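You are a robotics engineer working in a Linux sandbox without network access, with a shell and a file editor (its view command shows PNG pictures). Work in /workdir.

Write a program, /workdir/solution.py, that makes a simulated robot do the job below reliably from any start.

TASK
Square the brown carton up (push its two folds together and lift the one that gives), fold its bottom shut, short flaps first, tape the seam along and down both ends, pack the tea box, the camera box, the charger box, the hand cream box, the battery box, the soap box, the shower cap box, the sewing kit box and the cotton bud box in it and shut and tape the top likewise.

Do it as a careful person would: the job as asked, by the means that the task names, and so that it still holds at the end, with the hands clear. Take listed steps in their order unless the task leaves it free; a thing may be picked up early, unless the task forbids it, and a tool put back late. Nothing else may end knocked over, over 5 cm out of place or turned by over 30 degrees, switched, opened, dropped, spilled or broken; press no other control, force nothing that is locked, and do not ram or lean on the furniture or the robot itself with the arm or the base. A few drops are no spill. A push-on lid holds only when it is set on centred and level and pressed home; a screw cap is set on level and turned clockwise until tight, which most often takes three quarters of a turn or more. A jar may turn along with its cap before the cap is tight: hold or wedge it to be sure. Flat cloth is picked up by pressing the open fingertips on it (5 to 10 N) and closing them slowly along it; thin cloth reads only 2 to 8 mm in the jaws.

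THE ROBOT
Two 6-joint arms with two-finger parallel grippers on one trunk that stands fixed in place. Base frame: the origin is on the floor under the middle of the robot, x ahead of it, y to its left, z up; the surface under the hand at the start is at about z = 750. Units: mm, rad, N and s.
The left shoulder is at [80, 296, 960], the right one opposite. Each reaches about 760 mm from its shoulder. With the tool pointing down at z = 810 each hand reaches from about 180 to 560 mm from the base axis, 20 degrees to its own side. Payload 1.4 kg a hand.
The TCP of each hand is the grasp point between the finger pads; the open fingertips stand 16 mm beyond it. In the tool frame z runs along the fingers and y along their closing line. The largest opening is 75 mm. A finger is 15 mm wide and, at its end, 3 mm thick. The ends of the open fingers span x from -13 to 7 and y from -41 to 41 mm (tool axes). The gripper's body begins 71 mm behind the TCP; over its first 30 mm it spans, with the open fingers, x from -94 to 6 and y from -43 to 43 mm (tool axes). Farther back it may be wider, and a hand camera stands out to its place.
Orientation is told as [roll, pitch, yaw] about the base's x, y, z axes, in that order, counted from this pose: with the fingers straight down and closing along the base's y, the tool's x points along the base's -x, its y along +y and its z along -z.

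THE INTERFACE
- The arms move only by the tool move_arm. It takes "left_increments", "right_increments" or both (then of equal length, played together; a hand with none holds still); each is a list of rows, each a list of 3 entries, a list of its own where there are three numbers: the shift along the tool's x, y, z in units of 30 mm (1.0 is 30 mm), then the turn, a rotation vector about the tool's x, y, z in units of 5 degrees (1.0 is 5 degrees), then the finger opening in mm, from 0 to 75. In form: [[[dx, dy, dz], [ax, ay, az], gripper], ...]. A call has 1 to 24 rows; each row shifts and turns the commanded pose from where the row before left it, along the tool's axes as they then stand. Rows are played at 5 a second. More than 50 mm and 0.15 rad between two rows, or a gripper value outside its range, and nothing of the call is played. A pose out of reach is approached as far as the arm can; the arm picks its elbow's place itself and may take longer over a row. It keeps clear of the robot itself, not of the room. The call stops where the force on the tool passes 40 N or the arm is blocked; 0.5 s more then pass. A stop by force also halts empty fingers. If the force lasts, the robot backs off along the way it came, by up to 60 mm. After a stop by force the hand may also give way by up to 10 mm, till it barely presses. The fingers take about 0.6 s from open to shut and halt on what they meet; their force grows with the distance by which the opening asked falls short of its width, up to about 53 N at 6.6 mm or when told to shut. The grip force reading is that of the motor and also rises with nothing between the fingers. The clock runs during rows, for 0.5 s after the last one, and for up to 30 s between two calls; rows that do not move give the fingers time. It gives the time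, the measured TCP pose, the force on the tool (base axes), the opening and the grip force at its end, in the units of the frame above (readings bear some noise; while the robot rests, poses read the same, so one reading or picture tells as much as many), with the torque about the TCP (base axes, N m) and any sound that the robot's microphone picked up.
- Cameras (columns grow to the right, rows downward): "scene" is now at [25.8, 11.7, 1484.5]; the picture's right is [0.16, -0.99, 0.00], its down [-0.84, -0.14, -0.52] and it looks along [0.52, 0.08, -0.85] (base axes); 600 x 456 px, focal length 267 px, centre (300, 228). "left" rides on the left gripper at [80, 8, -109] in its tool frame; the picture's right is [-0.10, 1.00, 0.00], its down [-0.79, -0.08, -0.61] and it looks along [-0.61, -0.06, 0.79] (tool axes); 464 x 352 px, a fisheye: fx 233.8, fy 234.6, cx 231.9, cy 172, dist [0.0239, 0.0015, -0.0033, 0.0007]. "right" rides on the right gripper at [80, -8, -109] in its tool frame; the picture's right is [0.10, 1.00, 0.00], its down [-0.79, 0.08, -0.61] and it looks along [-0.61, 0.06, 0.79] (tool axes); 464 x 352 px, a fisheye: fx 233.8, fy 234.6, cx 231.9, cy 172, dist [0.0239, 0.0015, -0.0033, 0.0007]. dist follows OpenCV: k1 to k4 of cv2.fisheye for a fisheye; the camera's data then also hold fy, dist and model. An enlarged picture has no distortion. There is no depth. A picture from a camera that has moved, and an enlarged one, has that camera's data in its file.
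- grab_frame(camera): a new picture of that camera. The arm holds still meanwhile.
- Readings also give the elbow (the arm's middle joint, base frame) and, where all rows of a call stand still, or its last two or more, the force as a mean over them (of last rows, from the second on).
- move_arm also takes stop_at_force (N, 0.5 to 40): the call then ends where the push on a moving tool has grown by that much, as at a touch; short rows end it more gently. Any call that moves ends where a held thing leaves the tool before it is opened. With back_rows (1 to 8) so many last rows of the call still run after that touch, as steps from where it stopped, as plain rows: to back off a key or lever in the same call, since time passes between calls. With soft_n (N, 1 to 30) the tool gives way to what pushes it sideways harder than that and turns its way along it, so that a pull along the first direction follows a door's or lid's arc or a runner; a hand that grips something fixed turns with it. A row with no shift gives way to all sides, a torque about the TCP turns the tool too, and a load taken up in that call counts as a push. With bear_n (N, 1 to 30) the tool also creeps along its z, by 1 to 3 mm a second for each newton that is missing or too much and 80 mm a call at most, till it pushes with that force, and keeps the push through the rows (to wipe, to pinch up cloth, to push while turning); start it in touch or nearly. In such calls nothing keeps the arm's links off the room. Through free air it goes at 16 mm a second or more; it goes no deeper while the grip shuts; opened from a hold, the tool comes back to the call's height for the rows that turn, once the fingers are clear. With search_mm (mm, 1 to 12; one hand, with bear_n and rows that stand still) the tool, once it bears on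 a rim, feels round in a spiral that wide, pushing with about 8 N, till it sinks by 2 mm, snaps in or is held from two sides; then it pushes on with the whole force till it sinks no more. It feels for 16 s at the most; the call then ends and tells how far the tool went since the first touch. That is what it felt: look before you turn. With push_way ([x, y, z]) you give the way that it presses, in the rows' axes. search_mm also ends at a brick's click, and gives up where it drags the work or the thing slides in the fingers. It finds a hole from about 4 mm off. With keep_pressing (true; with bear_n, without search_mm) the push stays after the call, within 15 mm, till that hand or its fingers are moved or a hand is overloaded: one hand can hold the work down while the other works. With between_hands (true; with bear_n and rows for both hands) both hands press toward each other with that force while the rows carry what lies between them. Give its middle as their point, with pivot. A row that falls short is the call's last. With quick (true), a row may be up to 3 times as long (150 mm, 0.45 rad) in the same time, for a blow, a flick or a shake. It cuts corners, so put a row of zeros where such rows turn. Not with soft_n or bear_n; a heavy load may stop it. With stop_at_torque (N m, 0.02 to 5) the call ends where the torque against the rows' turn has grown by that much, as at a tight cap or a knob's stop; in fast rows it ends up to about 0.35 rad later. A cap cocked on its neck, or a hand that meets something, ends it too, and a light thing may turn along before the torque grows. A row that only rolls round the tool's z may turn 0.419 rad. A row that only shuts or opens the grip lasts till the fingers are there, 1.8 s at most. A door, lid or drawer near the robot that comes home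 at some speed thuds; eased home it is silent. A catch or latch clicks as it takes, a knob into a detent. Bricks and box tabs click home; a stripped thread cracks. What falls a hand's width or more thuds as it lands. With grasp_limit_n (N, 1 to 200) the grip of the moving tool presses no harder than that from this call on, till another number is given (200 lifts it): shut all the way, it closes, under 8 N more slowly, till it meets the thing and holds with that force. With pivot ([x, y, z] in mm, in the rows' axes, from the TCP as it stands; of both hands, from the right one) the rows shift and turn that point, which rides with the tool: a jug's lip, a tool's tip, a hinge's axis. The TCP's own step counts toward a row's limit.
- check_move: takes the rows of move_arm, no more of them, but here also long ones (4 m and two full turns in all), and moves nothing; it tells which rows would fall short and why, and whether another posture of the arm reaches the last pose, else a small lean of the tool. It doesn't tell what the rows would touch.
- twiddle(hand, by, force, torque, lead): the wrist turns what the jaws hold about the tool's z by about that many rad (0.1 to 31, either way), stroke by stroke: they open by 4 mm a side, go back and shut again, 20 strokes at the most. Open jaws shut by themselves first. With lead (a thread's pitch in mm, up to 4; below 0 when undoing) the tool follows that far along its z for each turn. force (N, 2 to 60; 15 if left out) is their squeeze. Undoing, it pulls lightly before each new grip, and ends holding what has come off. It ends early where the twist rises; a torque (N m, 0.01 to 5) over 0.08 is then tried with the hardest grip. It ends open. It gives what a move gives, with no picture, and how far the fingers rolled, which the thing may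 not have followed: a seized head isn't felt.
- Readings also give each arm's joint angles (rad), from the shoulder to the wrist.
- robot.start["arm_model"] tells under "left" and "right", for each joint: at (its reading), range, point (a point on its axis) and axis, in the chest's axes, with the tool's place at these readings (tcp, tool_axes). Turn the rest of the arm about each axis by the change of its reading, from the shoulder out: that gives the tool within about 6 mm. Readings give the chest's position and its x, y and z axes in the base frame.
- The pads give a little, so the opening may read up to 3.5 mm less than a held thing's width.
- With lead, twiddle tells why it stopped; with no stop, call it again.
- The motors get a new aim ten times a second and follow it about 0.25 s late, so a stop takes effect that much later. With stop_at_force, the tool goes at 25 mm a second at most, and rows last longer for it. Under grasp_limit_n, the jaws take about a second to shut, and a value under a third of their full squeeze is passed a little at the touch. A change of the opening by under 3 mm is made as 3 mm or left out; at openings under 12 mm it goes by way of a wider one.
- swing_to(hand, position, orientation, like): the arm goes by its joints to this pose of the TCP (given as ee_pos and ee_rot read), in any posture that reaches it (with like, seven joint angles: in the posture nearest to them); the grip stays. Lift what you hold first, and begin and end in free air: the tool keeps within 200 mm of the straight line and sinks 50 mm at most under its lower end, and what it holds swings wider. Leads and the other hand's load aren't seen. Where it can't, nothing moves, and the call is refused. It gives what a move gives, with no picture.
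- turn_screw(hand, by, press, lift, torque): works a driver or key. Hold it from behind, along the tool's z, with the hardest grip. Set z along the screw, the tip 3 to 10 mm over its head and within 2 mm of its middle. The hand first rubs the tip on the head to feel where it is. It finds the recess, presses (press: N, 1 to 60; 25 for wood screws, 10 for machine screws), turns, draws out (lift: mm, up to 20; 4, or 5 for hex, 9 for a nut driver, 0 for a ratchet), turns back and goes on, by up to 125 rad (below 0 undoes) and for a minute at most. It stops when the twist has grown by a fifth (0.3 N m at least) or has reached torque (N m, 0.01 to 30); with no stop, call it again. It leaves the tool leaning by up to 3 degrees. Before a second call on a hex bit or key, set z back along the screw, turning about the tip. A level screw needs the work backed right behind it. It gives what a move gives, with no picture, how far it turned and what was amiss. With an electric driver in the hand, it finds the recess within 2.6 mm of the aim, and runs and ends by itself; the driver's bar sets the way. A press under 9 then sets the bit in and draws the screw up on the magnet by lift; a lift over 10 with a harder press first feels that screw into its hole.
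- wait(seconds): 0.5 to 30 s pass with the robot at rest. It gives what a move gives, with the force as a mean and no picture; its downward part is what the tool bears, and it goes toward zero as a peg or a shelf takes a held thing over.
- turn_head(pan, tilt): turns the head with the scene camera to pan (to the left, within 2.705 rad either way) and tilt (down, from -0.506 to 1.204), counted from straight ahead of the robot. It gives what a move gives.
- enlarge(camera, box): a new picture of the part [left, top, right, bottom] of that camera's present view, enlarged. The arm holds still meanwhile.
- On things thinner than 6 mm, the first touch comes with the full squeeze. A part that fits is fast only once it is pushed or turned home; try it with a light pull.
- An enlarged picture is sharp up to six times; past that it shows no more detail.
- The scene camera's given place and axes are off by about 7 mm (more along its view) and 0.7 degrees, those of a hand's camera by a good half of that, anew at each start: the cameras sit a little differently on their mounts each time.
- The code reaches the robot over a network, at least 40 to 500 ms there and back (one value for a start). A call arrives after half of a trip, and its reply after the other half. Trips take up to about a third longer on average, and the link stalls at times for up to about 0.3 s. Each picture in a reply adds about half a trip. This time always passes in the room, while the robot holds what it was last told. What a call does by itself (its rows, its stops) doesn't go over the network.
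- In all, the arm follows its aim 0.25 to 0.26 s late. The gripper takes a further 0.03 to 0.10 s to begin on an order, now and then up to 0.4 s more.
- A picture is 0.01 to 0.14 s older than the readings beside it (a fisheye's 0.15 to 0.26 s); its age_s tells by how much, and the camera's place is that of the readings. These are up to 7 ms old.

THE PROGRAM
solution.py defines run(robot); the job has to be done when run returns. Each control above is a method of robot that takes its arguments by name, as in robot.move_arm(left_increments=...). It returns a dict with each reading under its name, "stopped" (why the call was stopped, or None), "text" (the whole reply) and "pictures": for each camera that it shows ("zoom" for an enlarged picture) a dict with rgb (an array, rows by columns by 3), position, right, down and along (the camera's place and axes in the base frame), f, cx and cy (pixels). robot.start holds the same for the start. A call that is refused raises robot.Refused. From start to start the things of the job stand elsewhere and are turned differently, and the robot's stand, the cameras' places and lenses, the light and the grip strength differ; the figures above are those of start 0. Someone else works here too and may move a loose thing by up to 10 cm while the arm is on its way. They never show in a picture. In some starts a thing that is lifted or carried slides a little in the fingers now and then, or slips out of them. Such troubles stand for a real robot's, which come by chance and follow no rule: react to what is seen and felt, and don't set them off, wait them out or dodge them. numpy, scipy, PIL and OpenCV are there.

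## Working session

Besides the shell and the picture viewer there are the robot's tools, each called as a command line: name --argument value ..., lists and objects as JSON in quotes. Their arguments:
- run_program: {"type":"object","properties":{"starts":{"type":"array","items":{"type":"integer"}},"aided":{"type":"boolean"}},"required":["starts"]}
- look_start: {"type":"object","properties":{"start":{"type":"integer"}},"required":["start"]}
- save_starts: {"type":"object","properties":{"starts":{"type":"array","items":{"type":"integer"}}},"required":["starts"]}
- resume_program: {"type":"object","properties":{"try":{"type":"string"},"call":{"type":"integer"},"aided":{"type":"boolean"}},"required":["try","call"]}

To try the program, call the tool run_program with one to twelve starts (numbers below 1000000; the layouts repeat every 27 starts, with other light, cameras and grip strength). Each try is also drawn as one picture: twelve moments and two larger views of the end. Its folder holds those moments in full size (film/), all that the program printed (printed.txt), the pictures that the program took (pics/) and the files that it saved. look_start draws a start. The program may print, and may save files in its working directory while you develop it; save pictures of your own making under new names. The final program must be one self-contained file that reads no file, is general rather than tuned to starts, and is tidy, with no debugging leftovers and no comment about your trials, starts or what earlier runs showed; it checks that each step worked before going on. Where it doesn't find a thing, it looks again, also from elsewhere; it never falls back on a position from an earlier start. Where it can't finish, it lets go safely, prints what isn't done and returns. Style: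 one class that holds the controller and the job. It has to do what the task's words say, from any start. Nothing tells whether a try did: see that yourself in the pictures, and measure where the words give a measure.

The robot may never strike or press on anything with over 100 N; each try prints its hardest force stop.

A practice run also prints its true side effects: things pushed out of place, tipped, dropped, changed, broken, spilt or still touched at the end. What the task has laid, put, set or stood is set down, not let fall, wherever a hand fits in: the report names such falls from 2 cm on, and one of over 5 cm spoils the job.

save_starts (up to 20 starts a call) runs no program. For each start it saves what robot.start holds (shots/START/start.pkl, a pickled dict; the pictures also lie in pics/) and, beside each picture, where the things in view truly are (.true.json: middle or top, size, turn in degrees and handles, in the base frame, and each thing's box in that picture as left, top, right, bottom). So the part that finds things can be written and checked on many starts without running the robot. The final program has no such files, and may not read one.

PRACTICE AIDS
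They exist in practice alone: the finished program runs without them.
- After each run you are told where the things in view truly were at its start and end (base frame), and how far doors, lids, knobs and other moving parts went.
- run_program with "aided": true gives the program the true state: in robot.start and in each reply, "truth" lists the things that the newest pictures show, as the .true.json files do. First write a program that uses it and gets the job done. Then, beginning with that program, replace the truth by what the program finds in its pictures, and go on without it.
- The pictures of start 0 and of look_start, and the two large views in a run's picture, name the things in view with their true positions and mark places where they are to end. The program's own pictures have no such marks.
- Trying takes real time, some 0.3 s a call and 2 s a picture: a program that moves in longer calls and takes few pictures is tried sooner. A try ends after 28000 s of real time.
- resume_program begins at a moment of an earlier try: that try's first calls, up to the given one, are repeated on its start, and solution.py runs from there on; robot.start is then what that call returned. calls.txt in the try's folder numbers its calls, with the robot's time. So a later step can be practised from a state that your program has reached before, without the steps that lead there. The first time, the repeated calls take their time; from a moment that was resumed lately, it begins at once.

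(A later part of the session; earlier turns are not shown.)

```bash
cd /workdir && sed -n 1300,1335p tmp/final.py; echo ......; sed -n 1385,1800p tmp/final.py
```

```text
                         -angle / 10)

        def lift(*stages):
            self.move(10, pressing=True, right=[arc(*stage) for stage in stages],
                      left=[left(-120, 0, max(push * cos(angle) - 4, 0) * u - 8 * Z, angle / 10) for angle, push in stages])

        def span():
            return norm(np.subtract(*[p + R @ TIP for p, R in map(self.pose, HANDS)]))

        def prise():
            self.swing(left=left(-140, 90), right=right(310, 90))
            self.move(left=left(-138, 25), right=right(308, 25))
            self.settle(*HANDS)
            self.move(8, pressing=True, left=left(-132, 0, -8 * Z), right=right(304, 0, -6 * Z))
            self.feel(RIGHT, Z)
            self.move(8, pressing=True, right=[right(304, 0, -2 * Z), right(278, 0, -5 * u - 2 * Z)])
            self.origin = self.origin - 12 * u
            self.move(10, pressing=True, left=left(-120, 0, 11 * u - 8 * Z), right=right(290, 0, -14 * u - 2 * Z))
            flat = span()
            for more in 0, 3, 6:
                lift((14, 16 + more), (28, 19 + more))
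                self.call('wait', seconds=1)
                lift((45, 14 + more))
                if span() < flat - 10:
                    return True
            return False

        if shear >= AJAR:
            self.swing(left=left(-145, 150), right=arc(shear + 15, 0, 260))
            self.move(left=left(-138, 25), right=arc(shear - 3, 0, 200))
            self.settle(*HANDS)
            self.move(8, pressing=True, left=left(-130, 0, -8 * Z), right=arc(shear - 3, 3))
            lift((shear, 8), (52, 9))
        elif not prise():
            lift((14, 10), (4, 3))
            self.move(10, pressing=True, left=[left(-125, 5), left(-140, 70)], right=[right(305, 10), right(315, 70)])
......

    def carry(self, centre, yaw):
        """Lifts the standing carton by its pinched short flaps and sets it down at another place."""
        Q, to = turn(Z, yaw - self.yaw), np.r_[centre[:2], self.origin[2]]
        paths = {}
        for hand, (p, R, _, _) in self.want.items():
            q = to + Q @ (p - self.origin)
            paths[hand] = [way(p + 12 * Z), way(q + 12 * Z, Q @ R), way(q)]
        self.move(12, **paths)
        self.set_frame(to, yaw)

    def erect(self, centre, yaw):
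        """Gets the squared carton to stand at a place, its short flaps upright between the fingers of both hands."""
        if self.lying and self.shear <= 50:
            self.open_carton()
        self.headroom = 1025 if self.upright else 1065
        if self.lying:
            self.stand_up(*((centre, yaw) if self.upright else (centre - (12, 12, 0), yaw - 3)))
        else:
            self.pinch_short_flaps()
            self.carry(centre, yaw)
        for attempt in range(4):
            self.check_pinch(*HANDS)
            self.see_standing(OPEN, 5, 20)
            if not self.is_off(centre, yaw, 14 + 5 * attempt, 2.5 + attempt):
                return
            self.carry(centre, yaw)
        raise RuntimeError('the carton does not come to its place')

    def bent(self, hand, end, *folds):
        """The path that folds the upright short flap at one end, pinched by a hand, inward by these angles."""
        p, R = self.want[hand][:2]
        hinge = np.r_[p[:2], self.origin[2]]
        turns = [turn(heading(self.yaw - 90 + self.shear), fold * SIDE[end]) for fold in folds]
        return [way(hinge + Q @ (p - hinge), Q @ R) for Q in turns]

    def on_end_flap(self, end, fold, grip=None, back=0):
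        """A pinch from above on the standing carton's short flap at one end."""
        along = heading(self.yaw - 90 + self.shear)
        Q = turn(along, fold * SIDE[end])
        R = Q @ tool_axes(along * sin(35) - Z * cos(35), -along)
        return way(self.at(-121 * SIDE[end], 6, 0) + Q @ ((65 + back) * Z) - back / 2 * along, R, grip)

    def splay(self):
        """Bends the short flaps, both still pinched, outward and out of the packing hand's way."""
        self.move(15, **{hand: self.bent(hand, hand, -25, -50, -80, -40) for hand in HANDS})
        self.move(**{hand: [way(grip=34), self.withdrawn(hand, 70)] for hand in HANDS})
        self.rise()
        self.see_standing(SPLAYED, (8, 8, 3, 3))

    def pinch_short_flaps(self):
        """Pinches both short flaps and takes them upright; a splayed left one is bent back so that it stays so."""
        folds, pinch = dict(zip(HANDS, self.folds)), self.on_end_flap
        self.swing(**{hand: [loose_way(hand, *pinch(hand, folds[hand] * 0.4, 55, 95)[:3]), pinch(hand, folds[hand], 55, 60)]
                      for hand in HANDS})
        self.settle(*HANDS)
        self.move(**{hand: [pinch(hand, folds[hand]), way(grip=0)] for hand in HANDS})
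        self.check_pinch(*HANDS)
        self.move(15, left=[pinch(LEFT, share * folds[LEFT]) for share in (0.5, 0, -0.67, 0)],
                  right=[pinch(RIGHT, share * folds[RIGHT]) for share in (1, 1, 0.5, 0)])

    # ---------------------------------------------------------------- folding

    def crease(self, end):
        self.move(15, right=self.bent(RIGHT, end, 15, 30, 52, 25))
        self.move(right=[way(grip=40), self.withdrawn(RIGHT, 75)])
        self.rise(RIGHT)

    def crease_short_flaps(self):
        """Bends both short flaps inward, so that they stay leaning. Both hands pinch them at first."""
        self.move(left=[way(grip=40), self.withdrawn(LEFT, 70)])
        self.rise(LEFT)
        self.crease(RIGHT)
        self.see_standing((0, 22, 0, 0), (8, 10, 3, 3))
        fold = self.folds[0]
        p, R = self.on_end_flap(LEFT, fold, back=60)[:2]
        self.swing(right=[loose_way(RIGHT, p + height * Z, R, 60) for height in (35, 0)])
        self.settle(RIGHT)
        self.move(right=[self.on_end_flap(LEFT, fold), way(grip=0), self.on_end_flap(LEFT, 0)])
        self.check_pinch(RIGHT)
        self.crease(LEFT)
        self.see_standing((20, 20, 0, 0), (10, 10, 3, 3))
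        self.creased = True

    def fingertip(self, a, b, z, push=0):
        """The right fingertips over the carton, the hand leaning out over its right end."""
        R = tool_axes(0.45 * self.v - self.u * sin(25) - Z * cos(25), 0.7 * self.u - self.v)
        return tip_way(self.at(a, b, z), within_reach(RIGHT, self.at(a, b, z), R), 0, -push * Z)

    def bar(self, a, z, lean=44, push=0, b=-6):
        """The right hand with the slope of its fingers level, or less so, and its wrist leaning away from the back flap."""
        R = turn(self.u, 18) @ tool_axes(-self.u * sin(lean) - Z * cos(lean), -self.u)
        return tip_way(self.at(a, b, z), within_reach(RIGHT, self.at(a, b, z), R, (1, 3, 1.2), 0.04), 0, -push * Z)

    def on_left_flap(self, a, z, push=0):
        """The left fingertips over the left short flap."""
        p, R = self.at(a, 24, z), tool_axes(self.u * sin(50) - Z * cos(50), -self.u)
        return tip_way(p, within_reach(LEFT, p, R, (2, 1, 2), 0.04), 0, -push * Z)

    def fold_short_flaps(self):
        """The right hand pulls the left flap down for the left hand to hold, then folds the right one and stays on both."""
        bar, press, start = self.bar, self.on_left_flap, min(self.folds[0], 20)
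        if self.folds[0] < 42:
            arc = [(84 * sin(fold) - 145, 84 * cos(fold) - 2) for fold in (start, 32, 50, 68, 80, 95)]
            self.swing(right=bar(arc[0][0], 150, 30))
            self.settle(RIGHT, tolerance=4)
            self.move(15, right=[bar(*point, 28, push) for point, push in zip(arc, (0, 4, 3, 3, 3, 5))])
            self.move(right=[bar(-60, 40, 28), bar(-55, 125, 33)])
        self.swing(left=press(-110, 130), right=bar(10, 130))
        self.move(left=press(-82, 75), right=bar(10, 100))
        self.settle(*HANDS, tolerance=4)
        self.move(15, left=[press(-78, 26, 2), press(-76, 8, 4.5)])
        self.move(15, right=[bar(-10, 55, 44, 3), bar(-30, 20, 44, 3), bar(-33, -2, 46, 5)])
        self.move(right=[bar(-30, 40), bar(-30, 70), bar(-52, 70)])
        self.move(15, right=[bar(-60, 25, 44, 2), bar(-62, -2, 43, 5.5)])
        self.move(left=[press(-80, 30), press(-170, 90)])
        self.see_standing((88, 88, 0, 0), 4, 16)
        self.check_folds(60, -90, -20, -20)

    def check_folds(self, *least):
        for name, fold, needed in zip(('left', 'right', 'front', 'back'), self.folds, least):
            if fold < needed:
                raise RuntimeError(f'the {name} flap is not shut')

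    def on_long_flap(self, side, fold, grip=None, back=0, up=0, push=0):
        """The left hand at the left end of the back (side 1) or front (-1) long flap."""
        flap, pitch = Z * cos(fold) - side * self.v * sin(fold), 6 + back / 7
        fingers = self.u * cos(pitch) - flap * sin(pitch)
        p = self.at(-102 + 84 * side * cos(self.shear) - back, 84 * side, 4 + up) + 60 * flap
        return way(p, tool_axes(fingers, -flap), grip, -push * Z)

    def pinch_long_flap(self, side, fold):
        for deeper in 0, 10:
            self.move(left=self.on_long_flap(side, fold, 60, 45))
            self.settle(LEFT, tolerance=4)
            self.move(left=[self.on_long_flap(side, fold, back=-deeper), way(grip=0)])
            if self.opening(LEFT) > 0.8:
                break
        self.check_pinch(LEFT)

    def swivel(self):
        """Draws the carton's left end in by its pinched flap, until the arms can pass each other in taping."""
        angle = np.clip((19 + self.origin @ vec(0.06, 0.082, 0) - self.yaw) / 1.24, 0, 24)
        pivot, Q = self.at(160, 0, 0), turn(Z, angle)
        forces = {LEFT: -2 * self.v, RIGHT: -5 * Z}
        self.move(8, **{hand: [way(force=forces[hand]), (*loose_way(hand, pivot + Q @ (p - pivot), Q @ R)[:3], forces[hand]),
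                               way(force=force)]
                        for hand, (p, R, _, force) in self.want.items()})
        self.set_frame(pivot + Q @ (self.origin - pivot), self.yaw + angle)

    def fold_back_flap(self, fold):
        """Folds the back flap over the short ones with the left hand, and leaves the right fingertips on it."""
        pinch, tip = self.on_long_flap, self.fingertip
        self.swing(left=pinch(1, fold, 60, 70, 25))
        self.pinch_long_flap(1, fold)
        if norm(self.want[RIGHT][0] - self.origin) < 120:
            for push in 9, 0:
                self.move(12, left=[pinch(1, angle, push=2) for angle in (15, 30, 40)])
                if self.opening(LEFT) < 5.5 or not push:
                    break
                self.move(12, left=pinch(1, 0))
                self.move(12, right=way(force=-push * Z))
            self.check_pinch(LEFT)
            self.swing(30, right=[self.bar(-45, 70, b=-30), self.bar(0, 130, b=-35)])
        self.move(12, left=[pinch(1, max(angle, fold), push=2) for angle in (45, 60, 76)])
        down, *away = pinch(1, 80), pinch(1, 80, 34, up=12), pinch(1, 80, back=55, up=12)
        self.swing(right=tip(85, 20, 120))
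        self.see_standing((87, 87, self.folds[2], 75), (2, 2, 3, 6), 18)
        self.check_folds(50, 50, -20, 50)
        b = (27, 37, 20)[self.tried['back flap'] % 3]
        self.tried['back flap'] += 1
        self.move(15, right=[tip(70, b, 60), tip(70, b, 24)])
        self.move(15, left=down, right=tip(70, b, 14, 6.5))
        self.move(left=away)
        self.move(12, right=tip(70, b, 7, 8))

    def fold_front_flap(self, fold):
        """Folds the front flap with the left hand, and leaves its fingertips on both long flaps."""
        pinch = self.on_long_flap
        self.move(left=pinch(-1, fold, 60, 55, 20))
        self.see_standing((90, 90, fold, 90), (1, 1, 3, 3))
        self.check_folds(70, 70, -20, 70)
        self.tried['back flap'] -= 1
        self.pinch_long_flap(-1, fold)
        self.move(12, left=[pinch(-1, max(angle, fold)) for angle in (15, 30, 45, 60, 76)])
        self.swivel()
        self.move(left=[way(grip=14), pinch(-1, 50, 50), pinch(-1, 50, back=55, up=8)])
        self.swing(left=self.straddle(-25, 120, a=-130))
        self.see_standing((90, 90, 40, 90), (1, 1, 6, 3))
        self.move(left=self.straddle(-30, 75))
        self.move(12, left=[self.straddle(-57 + 60 * sin(angle), 4 + 60 * cos(angle), turn(self.u, -angle) @ self.v * push)
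                            for angle, push in ((15, 0), (35, 0), (55, 1), (72, 2))] + [self.straddle(0, 7, -12 * Z)])
        self.move(right=[way(), self.shifted(RIGHT, 45 * Z, 14), self.fingertip(160, -40, 130)])
        self.park(RIGHT)

    def fold_long_flaps(self):
        front, back = self.folds[2:] * (self.folds[2:] > 12)
        if min(front, back) < 44:
            self.fold_back_flap(back)
            self.fold_front_flap(front)
        else:
            self.swing(left=self.straddle(0, 120, grip=75))
            self.settle(LEFT)
            self.move(12, left=[self.straddle(0, 25, -5 * Z, grip=75), self.straddle(0, 7, -12 * Z)])
        self.see_standing(SHUT, (1, 1, 5, 5))
        self.check_folds(78, 78, 78, 78)

    def straddle(self, b, z, force=ZERO, a=-75, grip=52):
        """The left hand's open fingertips, one for each long flap."""
        R = tool_axes(self.u * sin(35) - Z * cos(35), -self.u)
        return tip_way(self.at(a, b, z), within_reach(LEFT, self.at(a, b, z), R, (2, 1, 2), 0.04), grip, force)

    # ---------------------------------------------------------------- taping

    def take_gun(self):
        """Picks the lying gun up with the hand camera toward its nose, and anew if it has slipped in the fingers."""
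        for _ in range(6):
            self.see_gun(1)
            if not self.gun_is_at(*self.gun_place, 26):
                self.set_gun_aside()
                continue
            if not self.grasp_gun(1):
                continue
            self.contact[RIGHT] = ROLLER
            self.move(15, right=self.gun_path())
            if self.holds_gun():
                self.swing(right=self.roller(240, 70, 12))
            if not self.holds_gun():
                self.forget(RIGHT)
            elif self.see_roller():
                return
            else:
                self.lay_gun_down()
        raise RuntimeError('the tape gun does not stay in the hand')

    def gun_path(self):
        """The gun's way up from where it was taken, and in from the table's front edge if that is near."""
        (grip, R), base = self.taken[RIGHT], arm_base(RIGHT)
        Q = turn(Z, min(-28, 1.75 * self.table.yaw) - bearing(grip - base))
        inner = base + Q @ (grip - base)
        return [way(grip + 28 * Z, R), way(inner + 70 * Z, Q @ R), loose_way(RIGHT, inner + 200 * Z, Q @ R)]

    def lay_gun_down(self):
        *low, high = self.gun_path()
        self.swing(right=[self.roller(240, 150 if self.upright else 80, 12), high])
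        self.move(right=low[::-1])
        self.release(RIGHT, self.taken[RIGHT][0])

    def roller(self, a, z, lean, push=(0, 0), skew=0, b=0):
        """The gun nose down with its roller over the seam; push is along u and z."""
        u = heading(self.yaw - 90 + skew)
        R = turn(u, -4) @ tool_axes(np.cross(Z, u), u * sin(lean) - Z * cos(lean))
        return way(self.at(a, b, z) - R @ self.contact[RIGHT], R, 0, push[0] * self.u + push[1] * Z)

    def see_roller(self):
        """Holds the roller beside the carton's right end and finds where it sits in the hand. Whether it was found."""
        for a in 165, 195:
            self.move(right=self.roller(a, 35, 12))
            self.settle(RIGHT)
            p, R = self.pose(RIGHT)
            guess = p + R @ ROLLER
            shift, match = find_roller(self.zoom(guess, 110), guess, R, (R * (5, 5, 12)).T, self.table_tint)
            if match > 0.55:
                self.contact[RIGHT] = ROLLER + shift @ R
                return True
        return False

    def see_roller_on_top(self):
        """Corrects the right hand's readings by where the roller is seen to stand on the carton."""
        self.feel(RIGHT, Z, 25)
        p, R = self.pose(RIGHT)
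        guess = p + R @ self.contact[RIGHT]
        shift, match = find_roller(self.zoom(guess, 110), guess, R, 9 * np.array([X, Y]), self.table_tint)
        if match > (0.5 if norm(shift) < 15 else 0.8):
            self.correct(RIGHT, shift)

    def roll(self, *path):
        """Rolls the gun along a path. Gives what was heard: a rip is tape running off, a snap is tape parting."""
        self.sounds = []
        self.move(8, fragile=True, right=list(path))
        return re.findall('rip|snap', ' '.join(self.sounds)) or ['nothing']

    def anchor(self, z, force=ZERO, back=0, grip=None):
        """The left fingertips on the far left corner of the shut carton, out of the gun's way."""
        R = tool_axes(heading(-100) * sin(66) - Z * cos(66), -Z) @ turn(Z, -55)
        p = self.at(-80, 64, z) - back * R[:, 2]
        return tip_way(p, within_reach(LEFT, p, R), grip, force)

    def start_tape(self):
        """Lays tape up the right end and on over its edge in one piece, while the left hand holds the flaps down."""
        roller = self.roller
        for again, push in enumerate((-4.5, -5.5, -6, -6.5)):
            if again and not self.see_roller():
                break
            self.move(15, right=roller(158, -46, 12))
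            self.settle(RIGHT)
            self.move(8, right=[roller(134, -46, 12), roller(134, -46, 12, (push, 0))])
            self.feel(RIGHT, self.u, 25)
            end = self.roll(roller(134, -46, 12, (push, 0)), roller(134, -6, 12, (push, 0.5)))
            edge = self.roll(roller(134, 14, 12), roller(130, 34, 12), roller(105, 32, 12), roller(107, 19, 12),
                             roller(107, 19, 12, (0, -7)))
            self.see_roller_on_top()
            top = self.roll(roller(105, 19, 12, (0, -7)), roller(35, 19, 12, (-0.5, -7)))
            self.sealed |= 'rip' in top
            if end[-1] == top[-1] == 'rip' and 'snap' not in edge + top:
                return
            self.move(15, right=[roller(35, 19, 12), roller(60, 120, 12), roller(170, 120, 12)])
        raise RuntimeError('the tape does not take')

    def finish_tape(self):
        """Lays the tape on along the seam and down the left end, and tears it off."""
        skew = np.clip(45 - self.yaw, 0, min(16, 17 - self.contact[RIGHT][2] / 5))

        def roller(a, z, lean, push=(0, 0)):
            return self.roller(a, z, lean, push, skew * min(lean / 54, 1))

        self.move(left=[self.straddle(0, 7), self.straddle(0, 50), self.straddle(30, 70, a=-200)])
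        self.swing(left=self.anchor(50, back=40, grip=0))
        self.move(left=self.anchor(25))
        self.move(12, left=[self.anchor(10), self.anchor(10, (-12 if self.upright else -15) * Z)])
        for a, lean in (-25, 27), (-88, 50):
            self.roll(roller(a, 19, lean, (-0.5, -7)))
            self.see_roller_on_top()
        self.roll(roller(-110, 19, 54, (-0.5, -7)))
        self.move(8, right=[roller(-120, 19, 55), roller(-148, 18, 58)])
        for _ in range(3):
            self.move(8, right=[roller(-150, -8, 58), roller(-137, -8, 58), roller(-137, -8, 58, (4.5, 0))])
            self.feel(RIGHT, self.u, 25)
            heard = self.roll(*[roller(-137, z, lean, (4.5, -0.5)) for z, lean in ((-8, 58), (-30, 58), (-50, 54))])
            self.move(8, right=[roller(-137, -48, 54), roller(-160, -42, 52)])
            if heard[0] == 'rip':
                break
            skew -= 3
        self.move(left=[self.anchor(10), self.anchor(24, back=8), self.anchor(55, back=30)])
        self.park(LEFT)
        self.move(right=self.roller(-170, 75, 40, skew=skew))

    def tape(self):
        """Tapes the seam of the flaps that the left hand holds down, and checks the tape."""
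        self.take_gun()
        self.start_tape()
        self.finish_tape()
        self.lay_gun_down()
        self.park()
        self.see_standing(SHUT, (1, 1, 5, 5), 25)
        view = self.zoom(self.origin, 150)
        covered, left_end = taped_share(view, self.table_tint, self.origin, self.yaw), end_is_taped(view, self.origin, self.yaw)
        if covered < 0.97 or not left_end:
            raise RuntimeError('the tape does not cover the seam and both ends')
        self.taped, self.creased, self.folds = True, False, vec(*SHUT)

    def on_front_flap(self, fold, grip=None, back=0):
        """The right hand's pinch from above on the middle of the front flap."""
        Q = turn(self.u, -fold)
        R = Q @ tool_axes(-self.u * sin(15) - Z * cos(15), self.u)
        return loose_way(RIGHT, self.at(0, -84, 4) + Q @ ((62 + back) * Z), R, grip)

    def haul(self, centre, yaw):
        """Draws the open carton to a place by its front flap, which is bent out of the short flaps' way if they are up."""
        fold, pinch = self.folds[2], self.on_front_flap
        self.swing(right=[pinch(fold / 2, 55, 110), pinch(fold, 55, 60)])
        self.settle(RIGHT, tolerance=4)
        self.move(right=[pinch(fold), way(grip=0)])
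        self.check_pinch(RIGHT)
        if self.stacks and not self.creased:
            self.move(15, right=[pinch(angle) for angle in (-15, -30, -10)])
            self.folds[2] = fold = -3
        self.set_frame(np.r_[centre[:2], self.origin[2]], yaw)
        self.move(12, right=[pinch(fold), way(grip=34)])
        self.move(right=pinch(fold, back=70))
        self.rise(RIGHT)
        self.see_standing(self.folds, 5, 18)

    def close(self, centre, yaw):
        """Folds the open end shut at a place and tapes it, going on from how far that has got."""
        if self.lying or not self.creased:
            if self.stacks:
                self.haul(self.origin, self.yaw)
            self.erect(centre, yaw)
            self.crease_short_flaps()
        elif self.sealed:
            self.slide(centre + vec(-42, -28, 0), 33, 4)
        elif self.folds[2] < 20 and self.is_off(centre, yaw):
            self.haul(centre, yaw)
        if max(self.folds[2:]) < 20:
            self.fold_short_flaps()
        self.fold_long_flaps()
        self.tape()

    def hook(self, hand, centre, yaw, pitch, gap=0, squeeze=0):
        """The pad of the outer one of the open fingers on an end wall, the inner finger beside a long wall."""
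        inward, slant = heading(yaw - 90) * SIDE[hand], heading(yaw) * cos(pitch) - Z * sin(pitch)
        R = tool_axes(inward * sin(36) + slant * cos(36), np.cross(slant, heading(yaw - 90)))
        return way(centre - (124 + gap) * inward - R @ self.contact[hand], R, 75, squeeze * inward)

    def lay_down(self, to_centre, to_yaw):
        """Takes the carton between both hands and lays it on its back, its open end toward the robot."""
        start, yaw = self.at(0, -64, -45), self.yaw
        end = to_centre + 5 * heading(to_yaw) + 152 * Z
        self.contact = {hand: TIP + 37.5 * SIDE[hand] * Y for hand in HANDS}
        self.swing(**{hand: loose_way(hand, *self.hook(hand, start + 95 * Z, yaw, 45, 60)[:3]) for hand in HANDS})
        self.move(**self.both(self.hook, (start + 20 * Z - 15 * self.v, yaw, 35, 60), (start - 10 * self.v, yaw, 30, 25)))
        self.settle(*HANDS, tolerance=4)
        self.move(8, **self.both(self.hook, (start, yaw, 30, 12), (start, yaw, 30), (start, yaw, 30, 0, 7)))
        for stage in ((start + 50 * Z + 20 * X, yaw, 32, 0, 7), ((start + end) / 2 + 84 * Z, to_yaw, 38, 0, 7),
                      (end + 70 * Z - 30 * X, to_yaw, 47, 0, 7), (end - 10 * Z, to_yaw, 47, 0, 7)):
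            self.move(10, **self.both(self.hook, stage))
        self.move(10, **self.both(self.hook, (end, to_yaw, 47), (end + 12 * Z, to_yaw, 50, 25), (end + 80 * Z, to_yaw, 50, 40)))
        self.contact = {hand: TIP for hand in HANDS}
        self.set_frame(to_centre, to_yaw)

    def slide(self, centre, yaw, leeway):
        """Slides the carton, lying or standing with its taped end up, to a place and to within leeway of a yaw."""
        for attempt in range(4):
            place, top = np.r_[centre[:2], self.origin[2]], 176 if self.lying else 7
            if not self.is_off(centre, yaw, (30 if self.lying else 20) + 4 * attempt, leeway):
```

```bash
cd /workdir && sed -n 1800,2060p tmp/final.py
```

```text
            if not self.is_off(centre, yaw, (30 if self.lying else 20) + 4 * attempt, leeway):
                return
            self.drag([(-80, 0, top), (80, 0, top)], place, yaw + 0.12 * (yaw - self.yaw))
            self.set_frame(place, yaw)
            self.park()
            self.see_squared((self.lying, self.upright, self.folds))

    def turn_over(self):
        """Stands the carton on its taped bottom, by way of its back, ready for packing."""
        centre, yaw = TURNING_PLACE
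        if not self.upright:
            self.slide(centre, yaw, 6)
            self.lay_down(centre + 57 * X, yaw)
            self.rise()
            self.see_squared((True, True, OPEN), (False, True, OPEN), (False, False, SHUT))
        if not self.upright:
            raise RuntimeError('the carton does not turn over')
        if self.lying:
            self.slide(centre + 57 * X, yaw, 10)
        self.erect(*PACKING_PLACE)
        self.splay()

    # ---------------------------------------------------------------- choosing grasps

    def obstacles(self, name):
        return {other: block for other, block in {**self.boxes, **self.fixtures}.items() if other != name}

    def awkwardness(self, hand, name, p, R, opening):
        """A cost for each of many poses by reach and clearance, and the thing that is nearest to the hand."""
        margin = np.minimum(inverse(hand, p, R)[1], inverse(hand, p + LIFT * Z, R)[1])
        cost = 100 * np.maximum(0.15 - margin, 0) + 1000 * (margin < 0.03)
        nearest, within = np.full(len(p), '', object), margin >= 0.03
        p, R = p[within], R[within]
        points = p[:, None] + np.concatenate(hand_parts(opening)) @ R.transpose(0, 2, 1)
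        camera, obstacles = points[:, -8:], self.obstacles(name)
        gaps = np.array([gap(block, points).min(1) for block in obstacles.values()])
        arm = np.linspace(arm_base(hand), p - R @ WRIST, 12)
        room = np.min([np.minimum(gap(self.fixtures[part], points).min(1), gap(self.fixtures[part], arm).min(0) - 30)
                       for part in ('wall', 'lever')], 0)
        cost[within] += (2 * np.maximum(14 - gaps.min(0), 0) + 3 * np.maximum(TABLE + 12 - camera[..., 2].min(1), 0)
                         + 5 * np.maximum(-gap(PLATFORM, points).min(1), 0) + 8 * np.maximum(15 - room, 0))
        nearest[within] = np.array(list(obstacles))[gaps.argmin(0)]
        return cost, nearest

    def grasp_poses(self, name, across, options):
        """Tool poses across one of a box's sides for rows of (flip, skew, pitch, offset, depth)."""
        box, (flip, skew, pitch, offset, depth) = self.boxes[name], options.T
        along = box.yaw + 90 * (1 - across) + flip
        R = tool_axes(heading(along + skew) * cos(pitch)[:, None] - np.outer(sin(pitch), Z), -heading(along + skew))
        tip = box.centre + np.outer(box.half[2] - depth + 6 * cos(pitch), Z) + heading(along) * (8 * cos(pitch) + offset)[:, None]
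        return tip - R @ TIP, R

    def best_of(self, hand, name, across, options, dislike):
        (p, R), width = self.grasp_poses(name, across, options), 2 * self.boxes[name].half[across]
        opening = min(75, width + 22)
        cost, nearest = self.awkwardness(hand, name, p, R, opening)
        best = np.argmin(cost + dislike)
        return Grasp((cost + dislike)[best], hand, name, p[best], R[best], opening, width, nearest[best])

    def best_grasp(self, hand, name):
        half, grasps = self.boxes[name].half, []
        flip, skew, pitch, off, raised = grid((0, 180), (-16, -8, 0, 8, 16), (95, 85, 75, 66, 58, 52, 46, 42),
                                              (0, 0.4, 0.8), (0, 6)).T
        for across in (0, 1):
            options = np.c_[flip, skew, pitch, off * (6 - half[1 - across]), min(26, 2 * half[2] - 4) - raised]
            dislike = (0.1 * np.abs(pitch - 78) + 0.4 * np.abs(skew) + 10 * off ** 2 + 0.6 * raised
                       + 1.2 * np.maximum(2 * half[across] / cos(skew) + 15 * np.abs(sin(skew)) - 54, 0))
            grasps.append(self.best_of(hand, name, across, options, dislike))
        return cheapest(grasps)

    def pull_shift(self, hand, name):
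        out = (self.boxes[name].centre - arm_base(hand)) * (1, 1, 0)
        return -unit(out) * np.clip(norm(out) - 650, 35, 70)

    def best_pull(self, hand, name):
        """For a box too far to grasp: the upper finger's pad on its top, the lower finger before it."""
        box = self.boxes[name]
        pitch, swing, roll, off, aside = grid((36, 40, 44, 48, 52, 56), (-14, 0, 14), (-90, 90), np.arange(0, 29, 3),
                                              np.arange(-16, 17, 4)).T
        azimuth = bearing(box.centre - arm_base(hand)) + swing
        R = tool_axes(heading(azimuth) * cos(pitch)[:, None] - np.outer(sin(pitch), Z), -Z) @ turn(Z, roll)
        tip = box.centre + box.half[2] * Z - heading(azimuth) * off[:, None] + heading(azimuth + 90) * aside[:, None]
        opening = np.minimum((2 * box.half[2] - 4) / cos(pitch) - 3, 60)
        down = -R[..., 1] * np.sign(R[:, 2:, 1]) * opening[:, None]
        inset = (box.half - np.abs((tip - box.centre) @ turn(Z, box.yaw)))[:, :2].min(1)
        room = np.minimum(gap(box, tip + down + 5 * R[..., 0]), gap(box, tip + down - 5 * R[..., 0]))
        pulled = corners(box, (-1, 0, 1), (-1, 0, 1), (-0.8,)) + self.pull_shift(hand, name)
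        blocked = min(gap(block, pulled).min() for block in self.obstacles(name).values()) < -3
        cost = 12 + 14 * blocked + 2 * np.maximum(box.half[2] + 3 - inset, 0) + 3 * np.maximum(4 - room, 0) + 0.2 * np.abs(aside)
        p, good = tip + down / 2 - R @ TIP, np.argsort(cost + 1000 * (inverse(hand, tip - R @ TIP, R)[1] < 0.03))[:300]
        extra, nearest = self.awkwardness(hand, name, p[good], R[good], 40)
        best = np.argmin(cost[good] + extra)
        i = good[best]
        return Grasp(cost[i] + extra[best], hand, name, p[i], R[i], opening[i], 0, nearest[best])

    def best_place(self, grasp, spots, dislike, need=6):
        """Which of the spots to set a grasped box on: the cost, the box's centre and the turn that it gets.

        need is the most that it costs if the box is awkward to take from there for packing."""
        def cost_of(p, R):
            return self.awkwardness(grasp.hand, grasp.name, centre + Q @ (p - box.centre), Q @ R, grasp.opening)[0]

        box, others = self.boxes[grasp.name], [*self.obstacles(grasp.name).values(), *self.occupied]
        crowding = np.maximum(box.half[:2].min() + 30 - np.min([gap(block, spots + 15 * Z) for block in others], 0), 0)
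        index, swing = grid(np.argsort(dislike + crowding)[:150], np.arange(-60, 61, 15)).T
        index = index.astype(int)
        centre = spots[index] + box.half[2] * Z
        angle = bearing((centre - arm_base(grasp.hand)).T) + swing - bearing(grasp.R[:, 2] - grasp.R[:, 0])
        Q = turn(Z, angle)
        outline = centre[:, None] + (grid((-1, 0, 1), (-1, 0, 1), (-0.2,)) * box.half) @ turn(Z, -box.yaw - angle)
        room = np.min([gap(block, outline).min(1) for block in others], 0)
        cost = cost_of(grasp.p, grasp.R) + 1.2 * np.maximum(30 - room, 0) + 1000 * (room < 5) + 0.04 * np.abs(swing) + dislike[index]
        if grasp.hand in (LEFT, self.packer):
            poses = self.grasp_poses(grasp.name, *self.packing_options(grasp.hand, grasp.name, 3))
            cost += np.minimum(np.minimum(*map(cost_of, *poses)), need)
        best = cost.argmin()
        return cost[best], centre[best], angle[best]

    # ---------------------------------------------------------------- clearing the work area

    def stowed(self, hand, centre, margin=0):
        """Whether a box there is clear of all that is done with the carton and the gun, and easy for a hand to reach."""
        origin, yaw = self.flat_place
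        squaring = np.abs((centre - origin - 85 * heading(yaw - 90)) @ turn(Z, yaw))
        out = (centre - arm_base(hand)) * (1, 1, 0)
        room = [np.maximum(squaring[..., 0] - 185, squaring[..., 1] - 290 - 3 * squaring[..., 2]),
                635 - norm(out), norm(out) - 170, gap(WORK_AREA, centre) - 45, gap(gun_block(*self.gun_place), centre) - 35,
                gap(OPEN_CARTON, centre) - 58, gap(OPEN_CARTON, centre - 150 * unit(out)) - 36]
        return np.min(room, 0) > margin

    def keeper(self, name):
        """The hand that is to pack a box from where it lies."""
        return LEFT if self.boxes[name].centre[1] > 100 else self.packer

    def waits(self, name):
        return self.stowed(self.keeper(name), self.boxes[name].centre)

    def stowing_spots(self, hand, half_height):
        spots = grid(np.arange(-94, 690, 16), np.arange(-700, 620, 16), (TABLE,))
        return spots[self.stowed(hand, spots + half_height * Z, 13) & (gap(self.table, spots) < -48) & (gap(PLATFORM, spots) > 60)
                     & (gap(self.fixtures['wall'], spots) > 75) & (gap(self.fixtures['leaflet'], spots) > 35)]

    def free_spots(self, hand, name):
        """Places to stow a box on, and how much each is in the way of the work or of reaching other boxes."""
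        side, spots = SIDE[hand], self.stowing_spots(hand, self.boxes[name].half[2])
        beyond_fold = side * (spots - self.flat_place[0]) @ heading(self.flat_place[1] + 90) - 205 + 85 * side
        dislike = (0.1 * np.clip(170 - beyond_fold, 0, 45) - 0.012 * norm(spots - vec(430, 100 * side, TABLE))
                   + 0.15 * np.maximum(125 - gap(self.fixtures['lever'], spots), 0))
        for other, box in self.boxes.items():
            out = box.centre - arm_base(hand)
            if other != name and not self.waits(other) and side * box.centre[1] > -20 and norm(out[:2]) > 620:
                lane = Block(box.centre - 120 * heading(bearing(out)), bearing(out), vec(120, 35, 100))
                dislike += np.clip(45 - gap(lane, spots), 0, 40)
        return spots, dislike

    def relay_spots(self, hand, name):
        """Places on the flat carton where the other hand can take a box over, and any on the left to stow it on."""
        spots = np.array([self.at(a, b, 12) for a, b in grid(range(-75, 60, 20), range(-90, 91, 20))])
        places = spots, 0.08 * np.abs(norm((spots - arm_base(self.packer))[:, :2]) - 520) + 40
        return map(np.concatenate, zip(places, self.free_spots(hand, name))) if hand == LEFT else places

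    def next_clearing(self):
        """The easiest next move toward having all boxes stowed; None when they are."""
        options = []
        for name, box in self.boxes.items():
            if not self.waits(name):
                for hand in HANDS if box.centre[2] - box.half[2] < TABLE + 6 else (self.packer,):
                    grasp = self.best_grasp(hand, name)
                    options.append(grasp._replace(cost=grasp.cost + 6 * (hand != self.packer)))
                    if 640 < norm((box.centre - arm_base(hand))[:2]) < 770:
                        options.append(self.best_pull(hand, name))
        best = cheapest(grasp._replace(cost=grasp.cost + 12 * self.tried[grasp.hand, grasp.name, grasp.width]) for grasp in options)
        if best and best.cost > 30 and best.nearest in self.boxes and self.waits(best.nearest):
            blocker = self.best_grasp(self.keeper(best.nearest), best.nearest)
            return cheapest([best, blocker._replace(cost=blocker.cost + 25 * self.tried[blocker.hand, blocker.name, blocker.width])])
        return best

    # ---------------------------------------------------------------- moving boxes

    def limit_grip(self, newtons, *hands):
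        for hand in hands:
            self.call('move_arm', grasp_limit_n=newtons, **{hand + '_increments': [[[0, 0, 0], [0, 0, 0], self.want[hand][2]]]})

    def aim(self, grasp):
        """Looks at a box from above the grasp. Gives the grasp corrected, or None if the box is elsewhere."""
        hand, box = grasp.hand, self.boxes[grasp.name]
        p, R = self.want[hand][:2]
        vantage = grasp.p + LIFT * Z - 45 * grasp.R[:, 2] * (1, 1, 0)
        height = 950 if 'carton' in self.fixtures else 875
        self.swing(**{hand: [loose_way(hand, np.r_[p[:2], max(p[2], height)], R),
                             loose_way(hand, np.r_[vantage[:2], height], grasp.R, grasp.opening)]})
        self.move(**{hand: loose_way(hand, vantage, grasp.R)})
        view = self.look(hand)
        seen, score = max((fit_box(view, box._replace(yaw=box.yaw + quarter), (7, 7, 4, 4), 18)
                           for quarter in (0, 90)[:1 + (grasp.name == 'tea')]), key=lambda match: match[1])
        seen = seen._replace(centre=view.position + RANGE * (seen.centre - view.position))
        needed = max((0.75 if grasp.name in PALE else 0.95) - 0.1 * self.unseen[grasp.name], 0.5)
        if score < needed or abs(seen.centre[2] - box.centre[2]) > 13:
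            self.unseen[grasp.name] += 1
            self.boxes[grasp.name], score = self.spot_box(view, grasp.name)
            if score < 0.9 or norm(self.boxes[grasp.name].centre - box.centre) < 10:
                self.boxes[grasp.name] = box
                self.find_again(grasp.name)
            return None
        self.unseen[grasp.name] = 0
        self.boxes[grasp.name] = seen._replace(centre=np.r_[seen.centre[:2], box.centre[2]])
        if norm(seen.centre - box.centre) > 22 or abs(seen.yaw - box.yaw) > 12:
            return None
        Q = turn(Z, seen.yaw - box.yaw)
        return grasp._replace(p=seen.centre + Q @ (grasp.p - box.centre), R=Q @ grasp.R)

    def find_again(self, *needed):
        """Takes the hands out of the way and looks for all boxes that are still on the table."""
        self.rise(height=950 if 'carton' in self.fixtures else 865)
        self.find_boxes(*needed)
        if 'flat' in self.fixtures:
            self.see_flat(self.flat.centre, 25)
            for name, box in self.boxes.items():
                ray, raised = self.head.position - box.centre, 12 * (gap(self.flat, box.centre * (1, 1, 0) + TABLE * Z) < 0)
                self.boxes[name] = box._replace(centre=box.centre + ray / ray[2] * (TABLE + raised + box.half[2] - box.centre[2]))

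    def holds(self, grasp):
        return abs(self.opening(grasp.hand) - grasp.width + 1) < 6

    def lost(self, grasp):
        """Whether a carried box has slipped out; it is then looked for."""
        if self.holds(grasp):
            return False
        self.forget(grasp.hand)
        self.move(**{grasp.hand: way(grip=grasp.opening)})
        self.find_again(grasp.name)
        return True

    def lower(self, hand, p, *heights):
        """Takes a hand straight down to a place, by way of heights above it where it is trimmed."""
        for height in heights:
            self.move(15, **{hand: way(p + height * Z)})
            self.retrim(hand)
        self.move(10, **{hand: way(p)})

    def pick(self, grasp):
        """Grasps a box and lifts it. Gives the grasp as it was made, or None."""
        hand = grasp.hand
        self.move(**{hand: way(grasp.p + 52 * Z, grasp.R)})
        self.settle(hand, tolerance=4)
        self.lower(hand, grasp.p, 40, 30)
        if 4 < -self.miss(hand)[2] < 12:
            self.retrim(hand)
            self.move(**{hand: way()})
        if -self.miss(hand)[2] < 7:
            self.move(**{hand: way(grip=0)})
            made = grasp._replace(p=self.pose(hand)[0])
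            if self.holds(grasp):
                self.move(15, **{hand: way(grasp.p + LIFT * Z)})
                if self.holds(grasp):
                    self.taken[hand] = made.p, made.R
                    return made
        return self.move(**{hand: [way(grip=75), way(grasp.p + LIFT * Z)]})

    def put(self, grasp, centre, angle):
        """Carries a box low over the table and sets it down."""
```

```bash
cd /workdir && sed -n 2060,2301p tmp/final.py
```

```text
        """Carries a box low over the table and sets it down."""
        hand, box = grasp.hand, self.boxes[grasp.name]
        base = arm_base(hand)
        a, b = grasp.p - base, centre + turn(Z, angle) @ (grasp.p - box.centre) - base
        sweep, path = bearing(b) - bearing(a), []
        for share in np.linspace(0, 1, 5)[1:]:
            out = ((1 - share) * norm(a[:2]) + share * norm(b[:2])) * heading(bearing(a) + share * sweep)
            path.append(way(base + out + (max(a[2], b[2]) + LIFT) * Z, turn(Z, share * (sweep + wrap(angle - sweep))) @ grasp.R))
        if 'carton' in self.fixtures and min(hand_gap(self.fixtures['carton'], *step[:2]) for step in path[:-1]) < 10:
            path = [loose_way(hand, p + 130 * Z, R) for p, R, _, _ in [self.want[hand], *path]] + path[-1:]
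        self.move(25, **{hand: self.skirted(hand, path, False)})
        if self.lost(grasp):
            return
        self.lower(hand, base + b - 3 * Z, 30, 15)
        if -self.miss(hand)[2] > 15:
            self.occupied.append(Block(centre, 0, vec(10, 10, 40)))
            raise RuntimeError(f'the {grasp.name} box rests on something')
        self.forget(hand)
        self.move(**{hand: [way(grip=grasp.opening), way(base + b + LIFT * Z)]})
        self.boxes[grasp.name] = Block(centre, box.yaw + angle, box.half)

    def pull(self, grasp):
        """Draws a box nearer under a finger's pad."""
        hand, shift = grasp.hand, self.pull_shift(grasp.hand, grasp.name)
        self.move(**{hand: way(grasp.p + 38 * Z, grasp.R)})
        self.settle(hand)
        self.move(8, pressing=True, **{hand: [way(grasp.p), way(force=-4 * Z), way(grasp.p + shift, force=1.5 * unit(shift) - 4 * Z),
                                              way(), way(grasp.p + 1.2 * shift + LIFT * Z)]})
        self.find_again(grasp.name)

    def shift_box(self, grasp, *places):
        """One try at pulling a box nearer or at setting it on the best of the places."""
        self.tried[grasp.hand, grasp.name, grasp.width] += 1
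        grasp = self.aim(grasp)
        if grasp and not grasp.width:
            self.pull(grasp)
        elif grasp:
            cost, centre, angle = self.best_place(grasp, *places)
            if cost > 500:
                raise RuntimeError(f'there is no room for the {grasp.name} box')
            grasp = self.pick(grasp)
            if grasp:
                self.put(grasp, centre, angle)

    def clear_work_area(self):
        """Stows all boxes; the hand with less room on its side passes them to the other by way of the flat carton."""
        last = self.packer
        self.limit_grip(12, *HANDS)
        for _ in range(45):
            grasp = self.next_clearing()
            if grasp is None:
                return self.rise(last, height=865)
            if grasp.cost > 500:
                raise RuntimeError(f'the {grasp.name} box is out of reach')
            if grasp.hand != last:
                self.rise(last, height=865)
                last = grasp.hand
            self.shift_box(grasp, *(self.free_spots if last == self.packer else self.relay_spots)(last, grasp.name))
        raise RuntimeError('the boxes cannot be cleared away')

    # ---------------------------------------------------------------- packing

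    @staticmethod
    def packing_hold(hand, name):
        """The hand's pitch and its offset on the box that keep it clear of the carton's ends."""
        return (80, -9) if SIDE[hand] * SLOTS[name][0] > 0 else (91, 11)

    def packing_options(self, hand, name, *flatter):
        """The side across which a box is taken for packing, and the ways to do so."""
        half, (pitch, offset) = self.boxes[name].half, self.packing_hold(hand, name)
        return half[:2].argmin(), grid((0, 180), (0,), pitch - vec(*flatter), (offset,), (min(20 if SLOTS[name][1] > 0 else 17, 2 * half[2] - 4),))

    def packing_grasp(self, name):
        across, options = self.packing_options(self.keeper(name), name, 0, 4, 8)
        return self.best_of(self.keeper(name), name, across, options, 1.5 * (options[0, 2] - options[:, 2]))

    def way_in(self, grasp, outward=(0, 0)):
        """The path of a grasped box between the long flaps down to its slot, where it leans away from the wall."""
        def at(a, b, z):
            return self.at(side * a, b, z)

        box, (a, b), side = self.boxes[grasp.name], SLOTS[grasp.name], SIDE[grasp.hand]
        level = turn(Z, self.yaw - 90 * side - bearing(grasp.R[:, 2] - grasp.R[:, 0]))
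        tilt = self.packing_hold(grasp.hand, grasp.name)[0] - np.degrees(np.arctan2(-grasp.R[2, 2], -grasp.R[2, 0]))
        lean = turn(self.u, 14 if b > 0 else -11) @ turn(self.v, side * tilt)
        edge = np.sign(b) * grasp.width / 2 * self.v
        floor = FLOOR + self.stacks[a, b] + box.half.max() * abs(sin(tilt)) - self.origin[2]
        R = lean @ level @ grasp.R
        slot = self.at(*(a - 6 * side, b) + np.sign((a, b)) * outward, floor)
        tip = slot - edge + lean @ (level @ (grasp.p - box.centre) + box.half[2] * Z + edge) + R @ TIP
        a, b = (tip - self.origin) @ np.c_[side * self.u, self.v]
        points = at(-170, 0, 140), at(0.7 * a - 42, 0.3 * b, 95 - a / 4), at(a - 4, 0.7 * b, 30), tip + 22 * Z - 0.08 * b * self.v
        return [tip_way(point, within_reach(grasp.hand, point, R, (2, 1, 3), 0.03)) for point in points] + [tip_way(tip, R)]

    def way_to_pack(self, name):
        """The cheaper of packing a box as it lies and of first setting it elsewhere.

        Gives the cost, the grasp, the places to choose from if any, and where it is taken for packing."""
        direct = self.packing_grasp(name)
        plan = direct.cost + 2 * max(direct.cost - 18, 0) + 10 * self.tried[name], direct, None, direct.p
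        if plan[0] < 20:
            return plan
        grasp, (spots, dislike) = self.best_grasp(direct.hand, name), self.free_spots(direct.hand, name)
        places = spots, dislike + np.maximum(norm((spots - arm_base(grasp.hand))[:, :2]) - 530, 0), 400
        cost, centre, _ = self.best_place(grasp, *places)
        cost += 20 + grasp.cost + 10 * self.tried[grasp.hand, name, grasp.width]
        return plan if plan[0] < cost else (cost, grasp, places, centre)

    def next_packing(self, name):
        """The grasp for the next move toward packing a box, with the places for it unless it goes into the carton."""
        best = self.way_to_pack(name)[:3]
        for other, box in self.boxes.items():
            grasp = self.best_grasp(self.keeper(name), other)
            effort = 22 + grasp.cost + 15 * self.tried[grasp.hand, other, grasp.width]
            if other != name and effort < best[0]:
                self.boxes[other] = box._replace(centre=ZERO)
                cost, _, _, needed = self.way_to_pack(name)
                self.boxes[other] = box
                if effort + cost < best[0]:
                    spots, dislike = self.free_spots(grasp.hand, other)
                    places = spots, dislike + sum(0.6 * np.maximum(125 - norm(spots - p), 0) for p in (needed, self.boxes[name].centre))
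                    best = cheapest([best, (effort + cost + self.best_place(grasp, *places)[0], grasp, places)])
        if best[0] > 500:
            raise RuntimeError(f'cannot get at the {name} box')
        return best[1:]

    def see_open(self):
        self.see_standing(self.folds, 3)
        self.fixtures['carton'] = Block(np.r_[self.origin[:2], TABLE], self.yaw, OPEN_CARTON.half)

    def put_in(self, grasp):
        """Sets a lifted box in its slot, or a little beside it if it does not go down there."""
        self.see_open()
        hand, path = grasp.hand, self.way_in(grasp)
        p, R = self.want[hand][:2]
        self.swing(30, **{hand: [loose_way(hand, np.r_[(p + 0.2 * (path[0][0] - p))[:2], 995], R), path[0]]})
        if self.lost(grasp):
            return
        self.move(20, **{hand: path[1]})
        for outward in (0, 0), (9, -6), (10, 7), (16, 0), (0, -14):
            path = self.way_in(grasp, outward)
            self.move(20, **{hand: path[2]})
            self.settle(hand, tolerance=4)
            self.move(12, **{hand: path[3]})
            if norm(self.miss(hand)) < 10:
                self.retrim(hand)
            self.move(8, **{hand: path[4]})
            if -self.miss(hand)[2] < 11:
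                break
        else:
            raise RuntimeError(f'the {grasp.name} box does not go down in the carton')
        self.forget(hand)
        self.stacks[SLOTS[grasp.name]] += 2 * self.boxes.pop(grasp.name).half[2]
        self.move(**{hand: way(grip=grasp.width + 8)})
        self.move(15, **{hand: path[3:1:-1]})
        self.move(**{hand: path[1::-1]})
        self.swing(**{hand: loose_way(hand, vec(390, 270 * SIDE[hand], 985), R)})

    def pack(self):
        self.limit_grip(12, *HANDS)
        self.find_again()
        self.see_open()
        last = self.packer
        for name in [name for name in BOXES if name in self.boxes]:
            self.tried.clear()
            if self.is_off(*PACKING_PLACE):
                self.rise(height=950)
                self.limit_grip(200, RIGHT)
                self.haul(*PACKING_PLACE)
                self.limit_grip(12, RIGHT)
                self.see_open()
            for _ in range(10):
                grasp, places = self.next_packing(name)
                if grasp.hand != last:
                    self.rise(last, height=950)
                    last = grasp.hand
                if places:
                    self.shift_box(grasp, *places)
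                elif grasp := self.aim(grasp):
                    self.tried[name] += 1
                    if grasp := self.pick(grasp):
                        self.put_in(grasp)
                if name not in self.boxes:
                    break
            else:
                raise RuntimeError(f'cannot pack the {name} box')
        self.limit_grip(200, *HANDS)
        self.park()
        self.see_open()

    # ---------------------------------------------------------------- the whole job

    def let_go(self, hand):
        """Sets down what a hand holds, opens it and takes it clear."""
        self.move(**{hand: way(*self.pose(hand))})
        if hand in self.taken and self.opening(hand) > 10:
            height = self.taken[hand][0][2]
            try:
                self.put_back(hand)
            except RuntimeError:
                self.release(hand, np.r_[self.pose(hand)[0][:2], height])
        else:
            self.forget(hand)
            self.move(**{hand: [way(grip=max(40, self.want[hand][2])), self.withdrawn(hand, 45)]})
        self.rise(hand)

    def attempt(self, step):
        """Tries a step up to four times, with the hands taken clear after each failure. Whether it worked."""
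        troubles = RuntimeError, ValueError, self.robot.Refused
        for again in range(4):
            try:
                if again and self.squared:
                    self.see_anew()
                step()
                return True
            except troubles as trouble:
                print('Trouble:', trouble)
            for hand in RIGHT, LEFT:
                with suppress(*troubles):
                    self.let_go(hand)
        return False

    def work(self):
        steps = {'finding the things': self.take_stock,
                 'laying the tape gun ready': self.set_gun_aside,
                 'clearing the work area': self.clear_work_area,
                 'squaring the carton': self.open_carton,
                 'shutting and taping the bottom': lambda: self.close(*BOTTOM_PLACE),
                 'turning the carton over': self.turn_over,
                 'packing the boxes': self.pack,
                 'shutting and taping the top': lambda: self.close(*TOP_PLACE)}
        undone = list(steps)
        while undone and self.attempt(steps[undone[0]]):
            undone.pop(0)
        if self.gun_home and not self.attempt(lambda: self.shift_gun(*self.gun_home)):
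            undone.append('putting the tape gun back')
        print('Not done: ' + ', '.join(undone) + '.' if undone else 'The carton is packed and taped.')


def run(robot):
    Packer(robot).work()
```

```bash
cd /workdir && cat dev/build.py; head -3 src/b_motion.py; tail -3 src/a_xgun.py | cat -A | tail -3
```

```text
"""src -> tmp/final.py without the development hooks"""
import glob,re
s=''.join(open(f).read() for f in sorted(glob.glob('/workdir/src/*.py')))
s=re.sub(r'(?m)^ +self\.(note_|troller|report\w*|brief)\(.*\n','',s)
open('/workdir/tmp/final.py','w').write(s); compile(s,'final','exec'); print(len(s.split('\n')),'lines; longest',max(map(len,s.split('\n'))))
class Packer:
    """The controller and the job. A step that cannot be done raises RuntimeError."""

    dark = np.float32(grey & (level < np.percentile(level, 80) - 0.7))$
    x, match = climb(score, np.zeros(len(doubt)), np.full(len(doubt), 1.1), 16, 200)$
    return x @ doubt, match$
```

```bash
cd /workdir && printf '\n\n' >> src/a_xgun.py && cat src/*.py > tmp/all.py && python3 dev/build.py && cp tmp/final.py solution.py && cp tmp/final.py tmp/final_185.py && mkdir -p tmp/src_185 && cp src/*.py tmp/src_185/ && python3 - <<'E'
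import ast,re
s=open('solution.py').read()
t=ast.parse(s)
names=[n.name for n in ast.walk(t) if isinstance(n,ast.FunctionDef)]
for n in set(names):
    if len(re.findall(r'\b'+n+r'\b',s))<2: print('unused',n)
for n in t.body:
    if isinstance(n,ast.Assign):
        for x in ast.walk(n):
            if isinstance(x,ast.Name) and isinstance(x.ctx,ast.Store) and len(re.findall(r'\b'+x.id+r'\b',s))<2: print('unused const',x.id)
attrs=set(re.findall(r'self\.(\w+)',s))
for a in attrs:
    if a not in names and len(re.findall(r'self\.'+a+r'\b',s))<2: print('attr once',a)
print(re.findall(r'open\(|truth|pickle|note_|print\(.*',s))
E
```

```text
2303 lines; longest 147
unused __init__
unused run
['open(', 'open(', 'open(', 'open(', 'open(', "print('Trouble:', trouble)", "print('Not done: ' + ', '.join(undone) + '.' if undone else 'The carton is packed and taped.')"]
```

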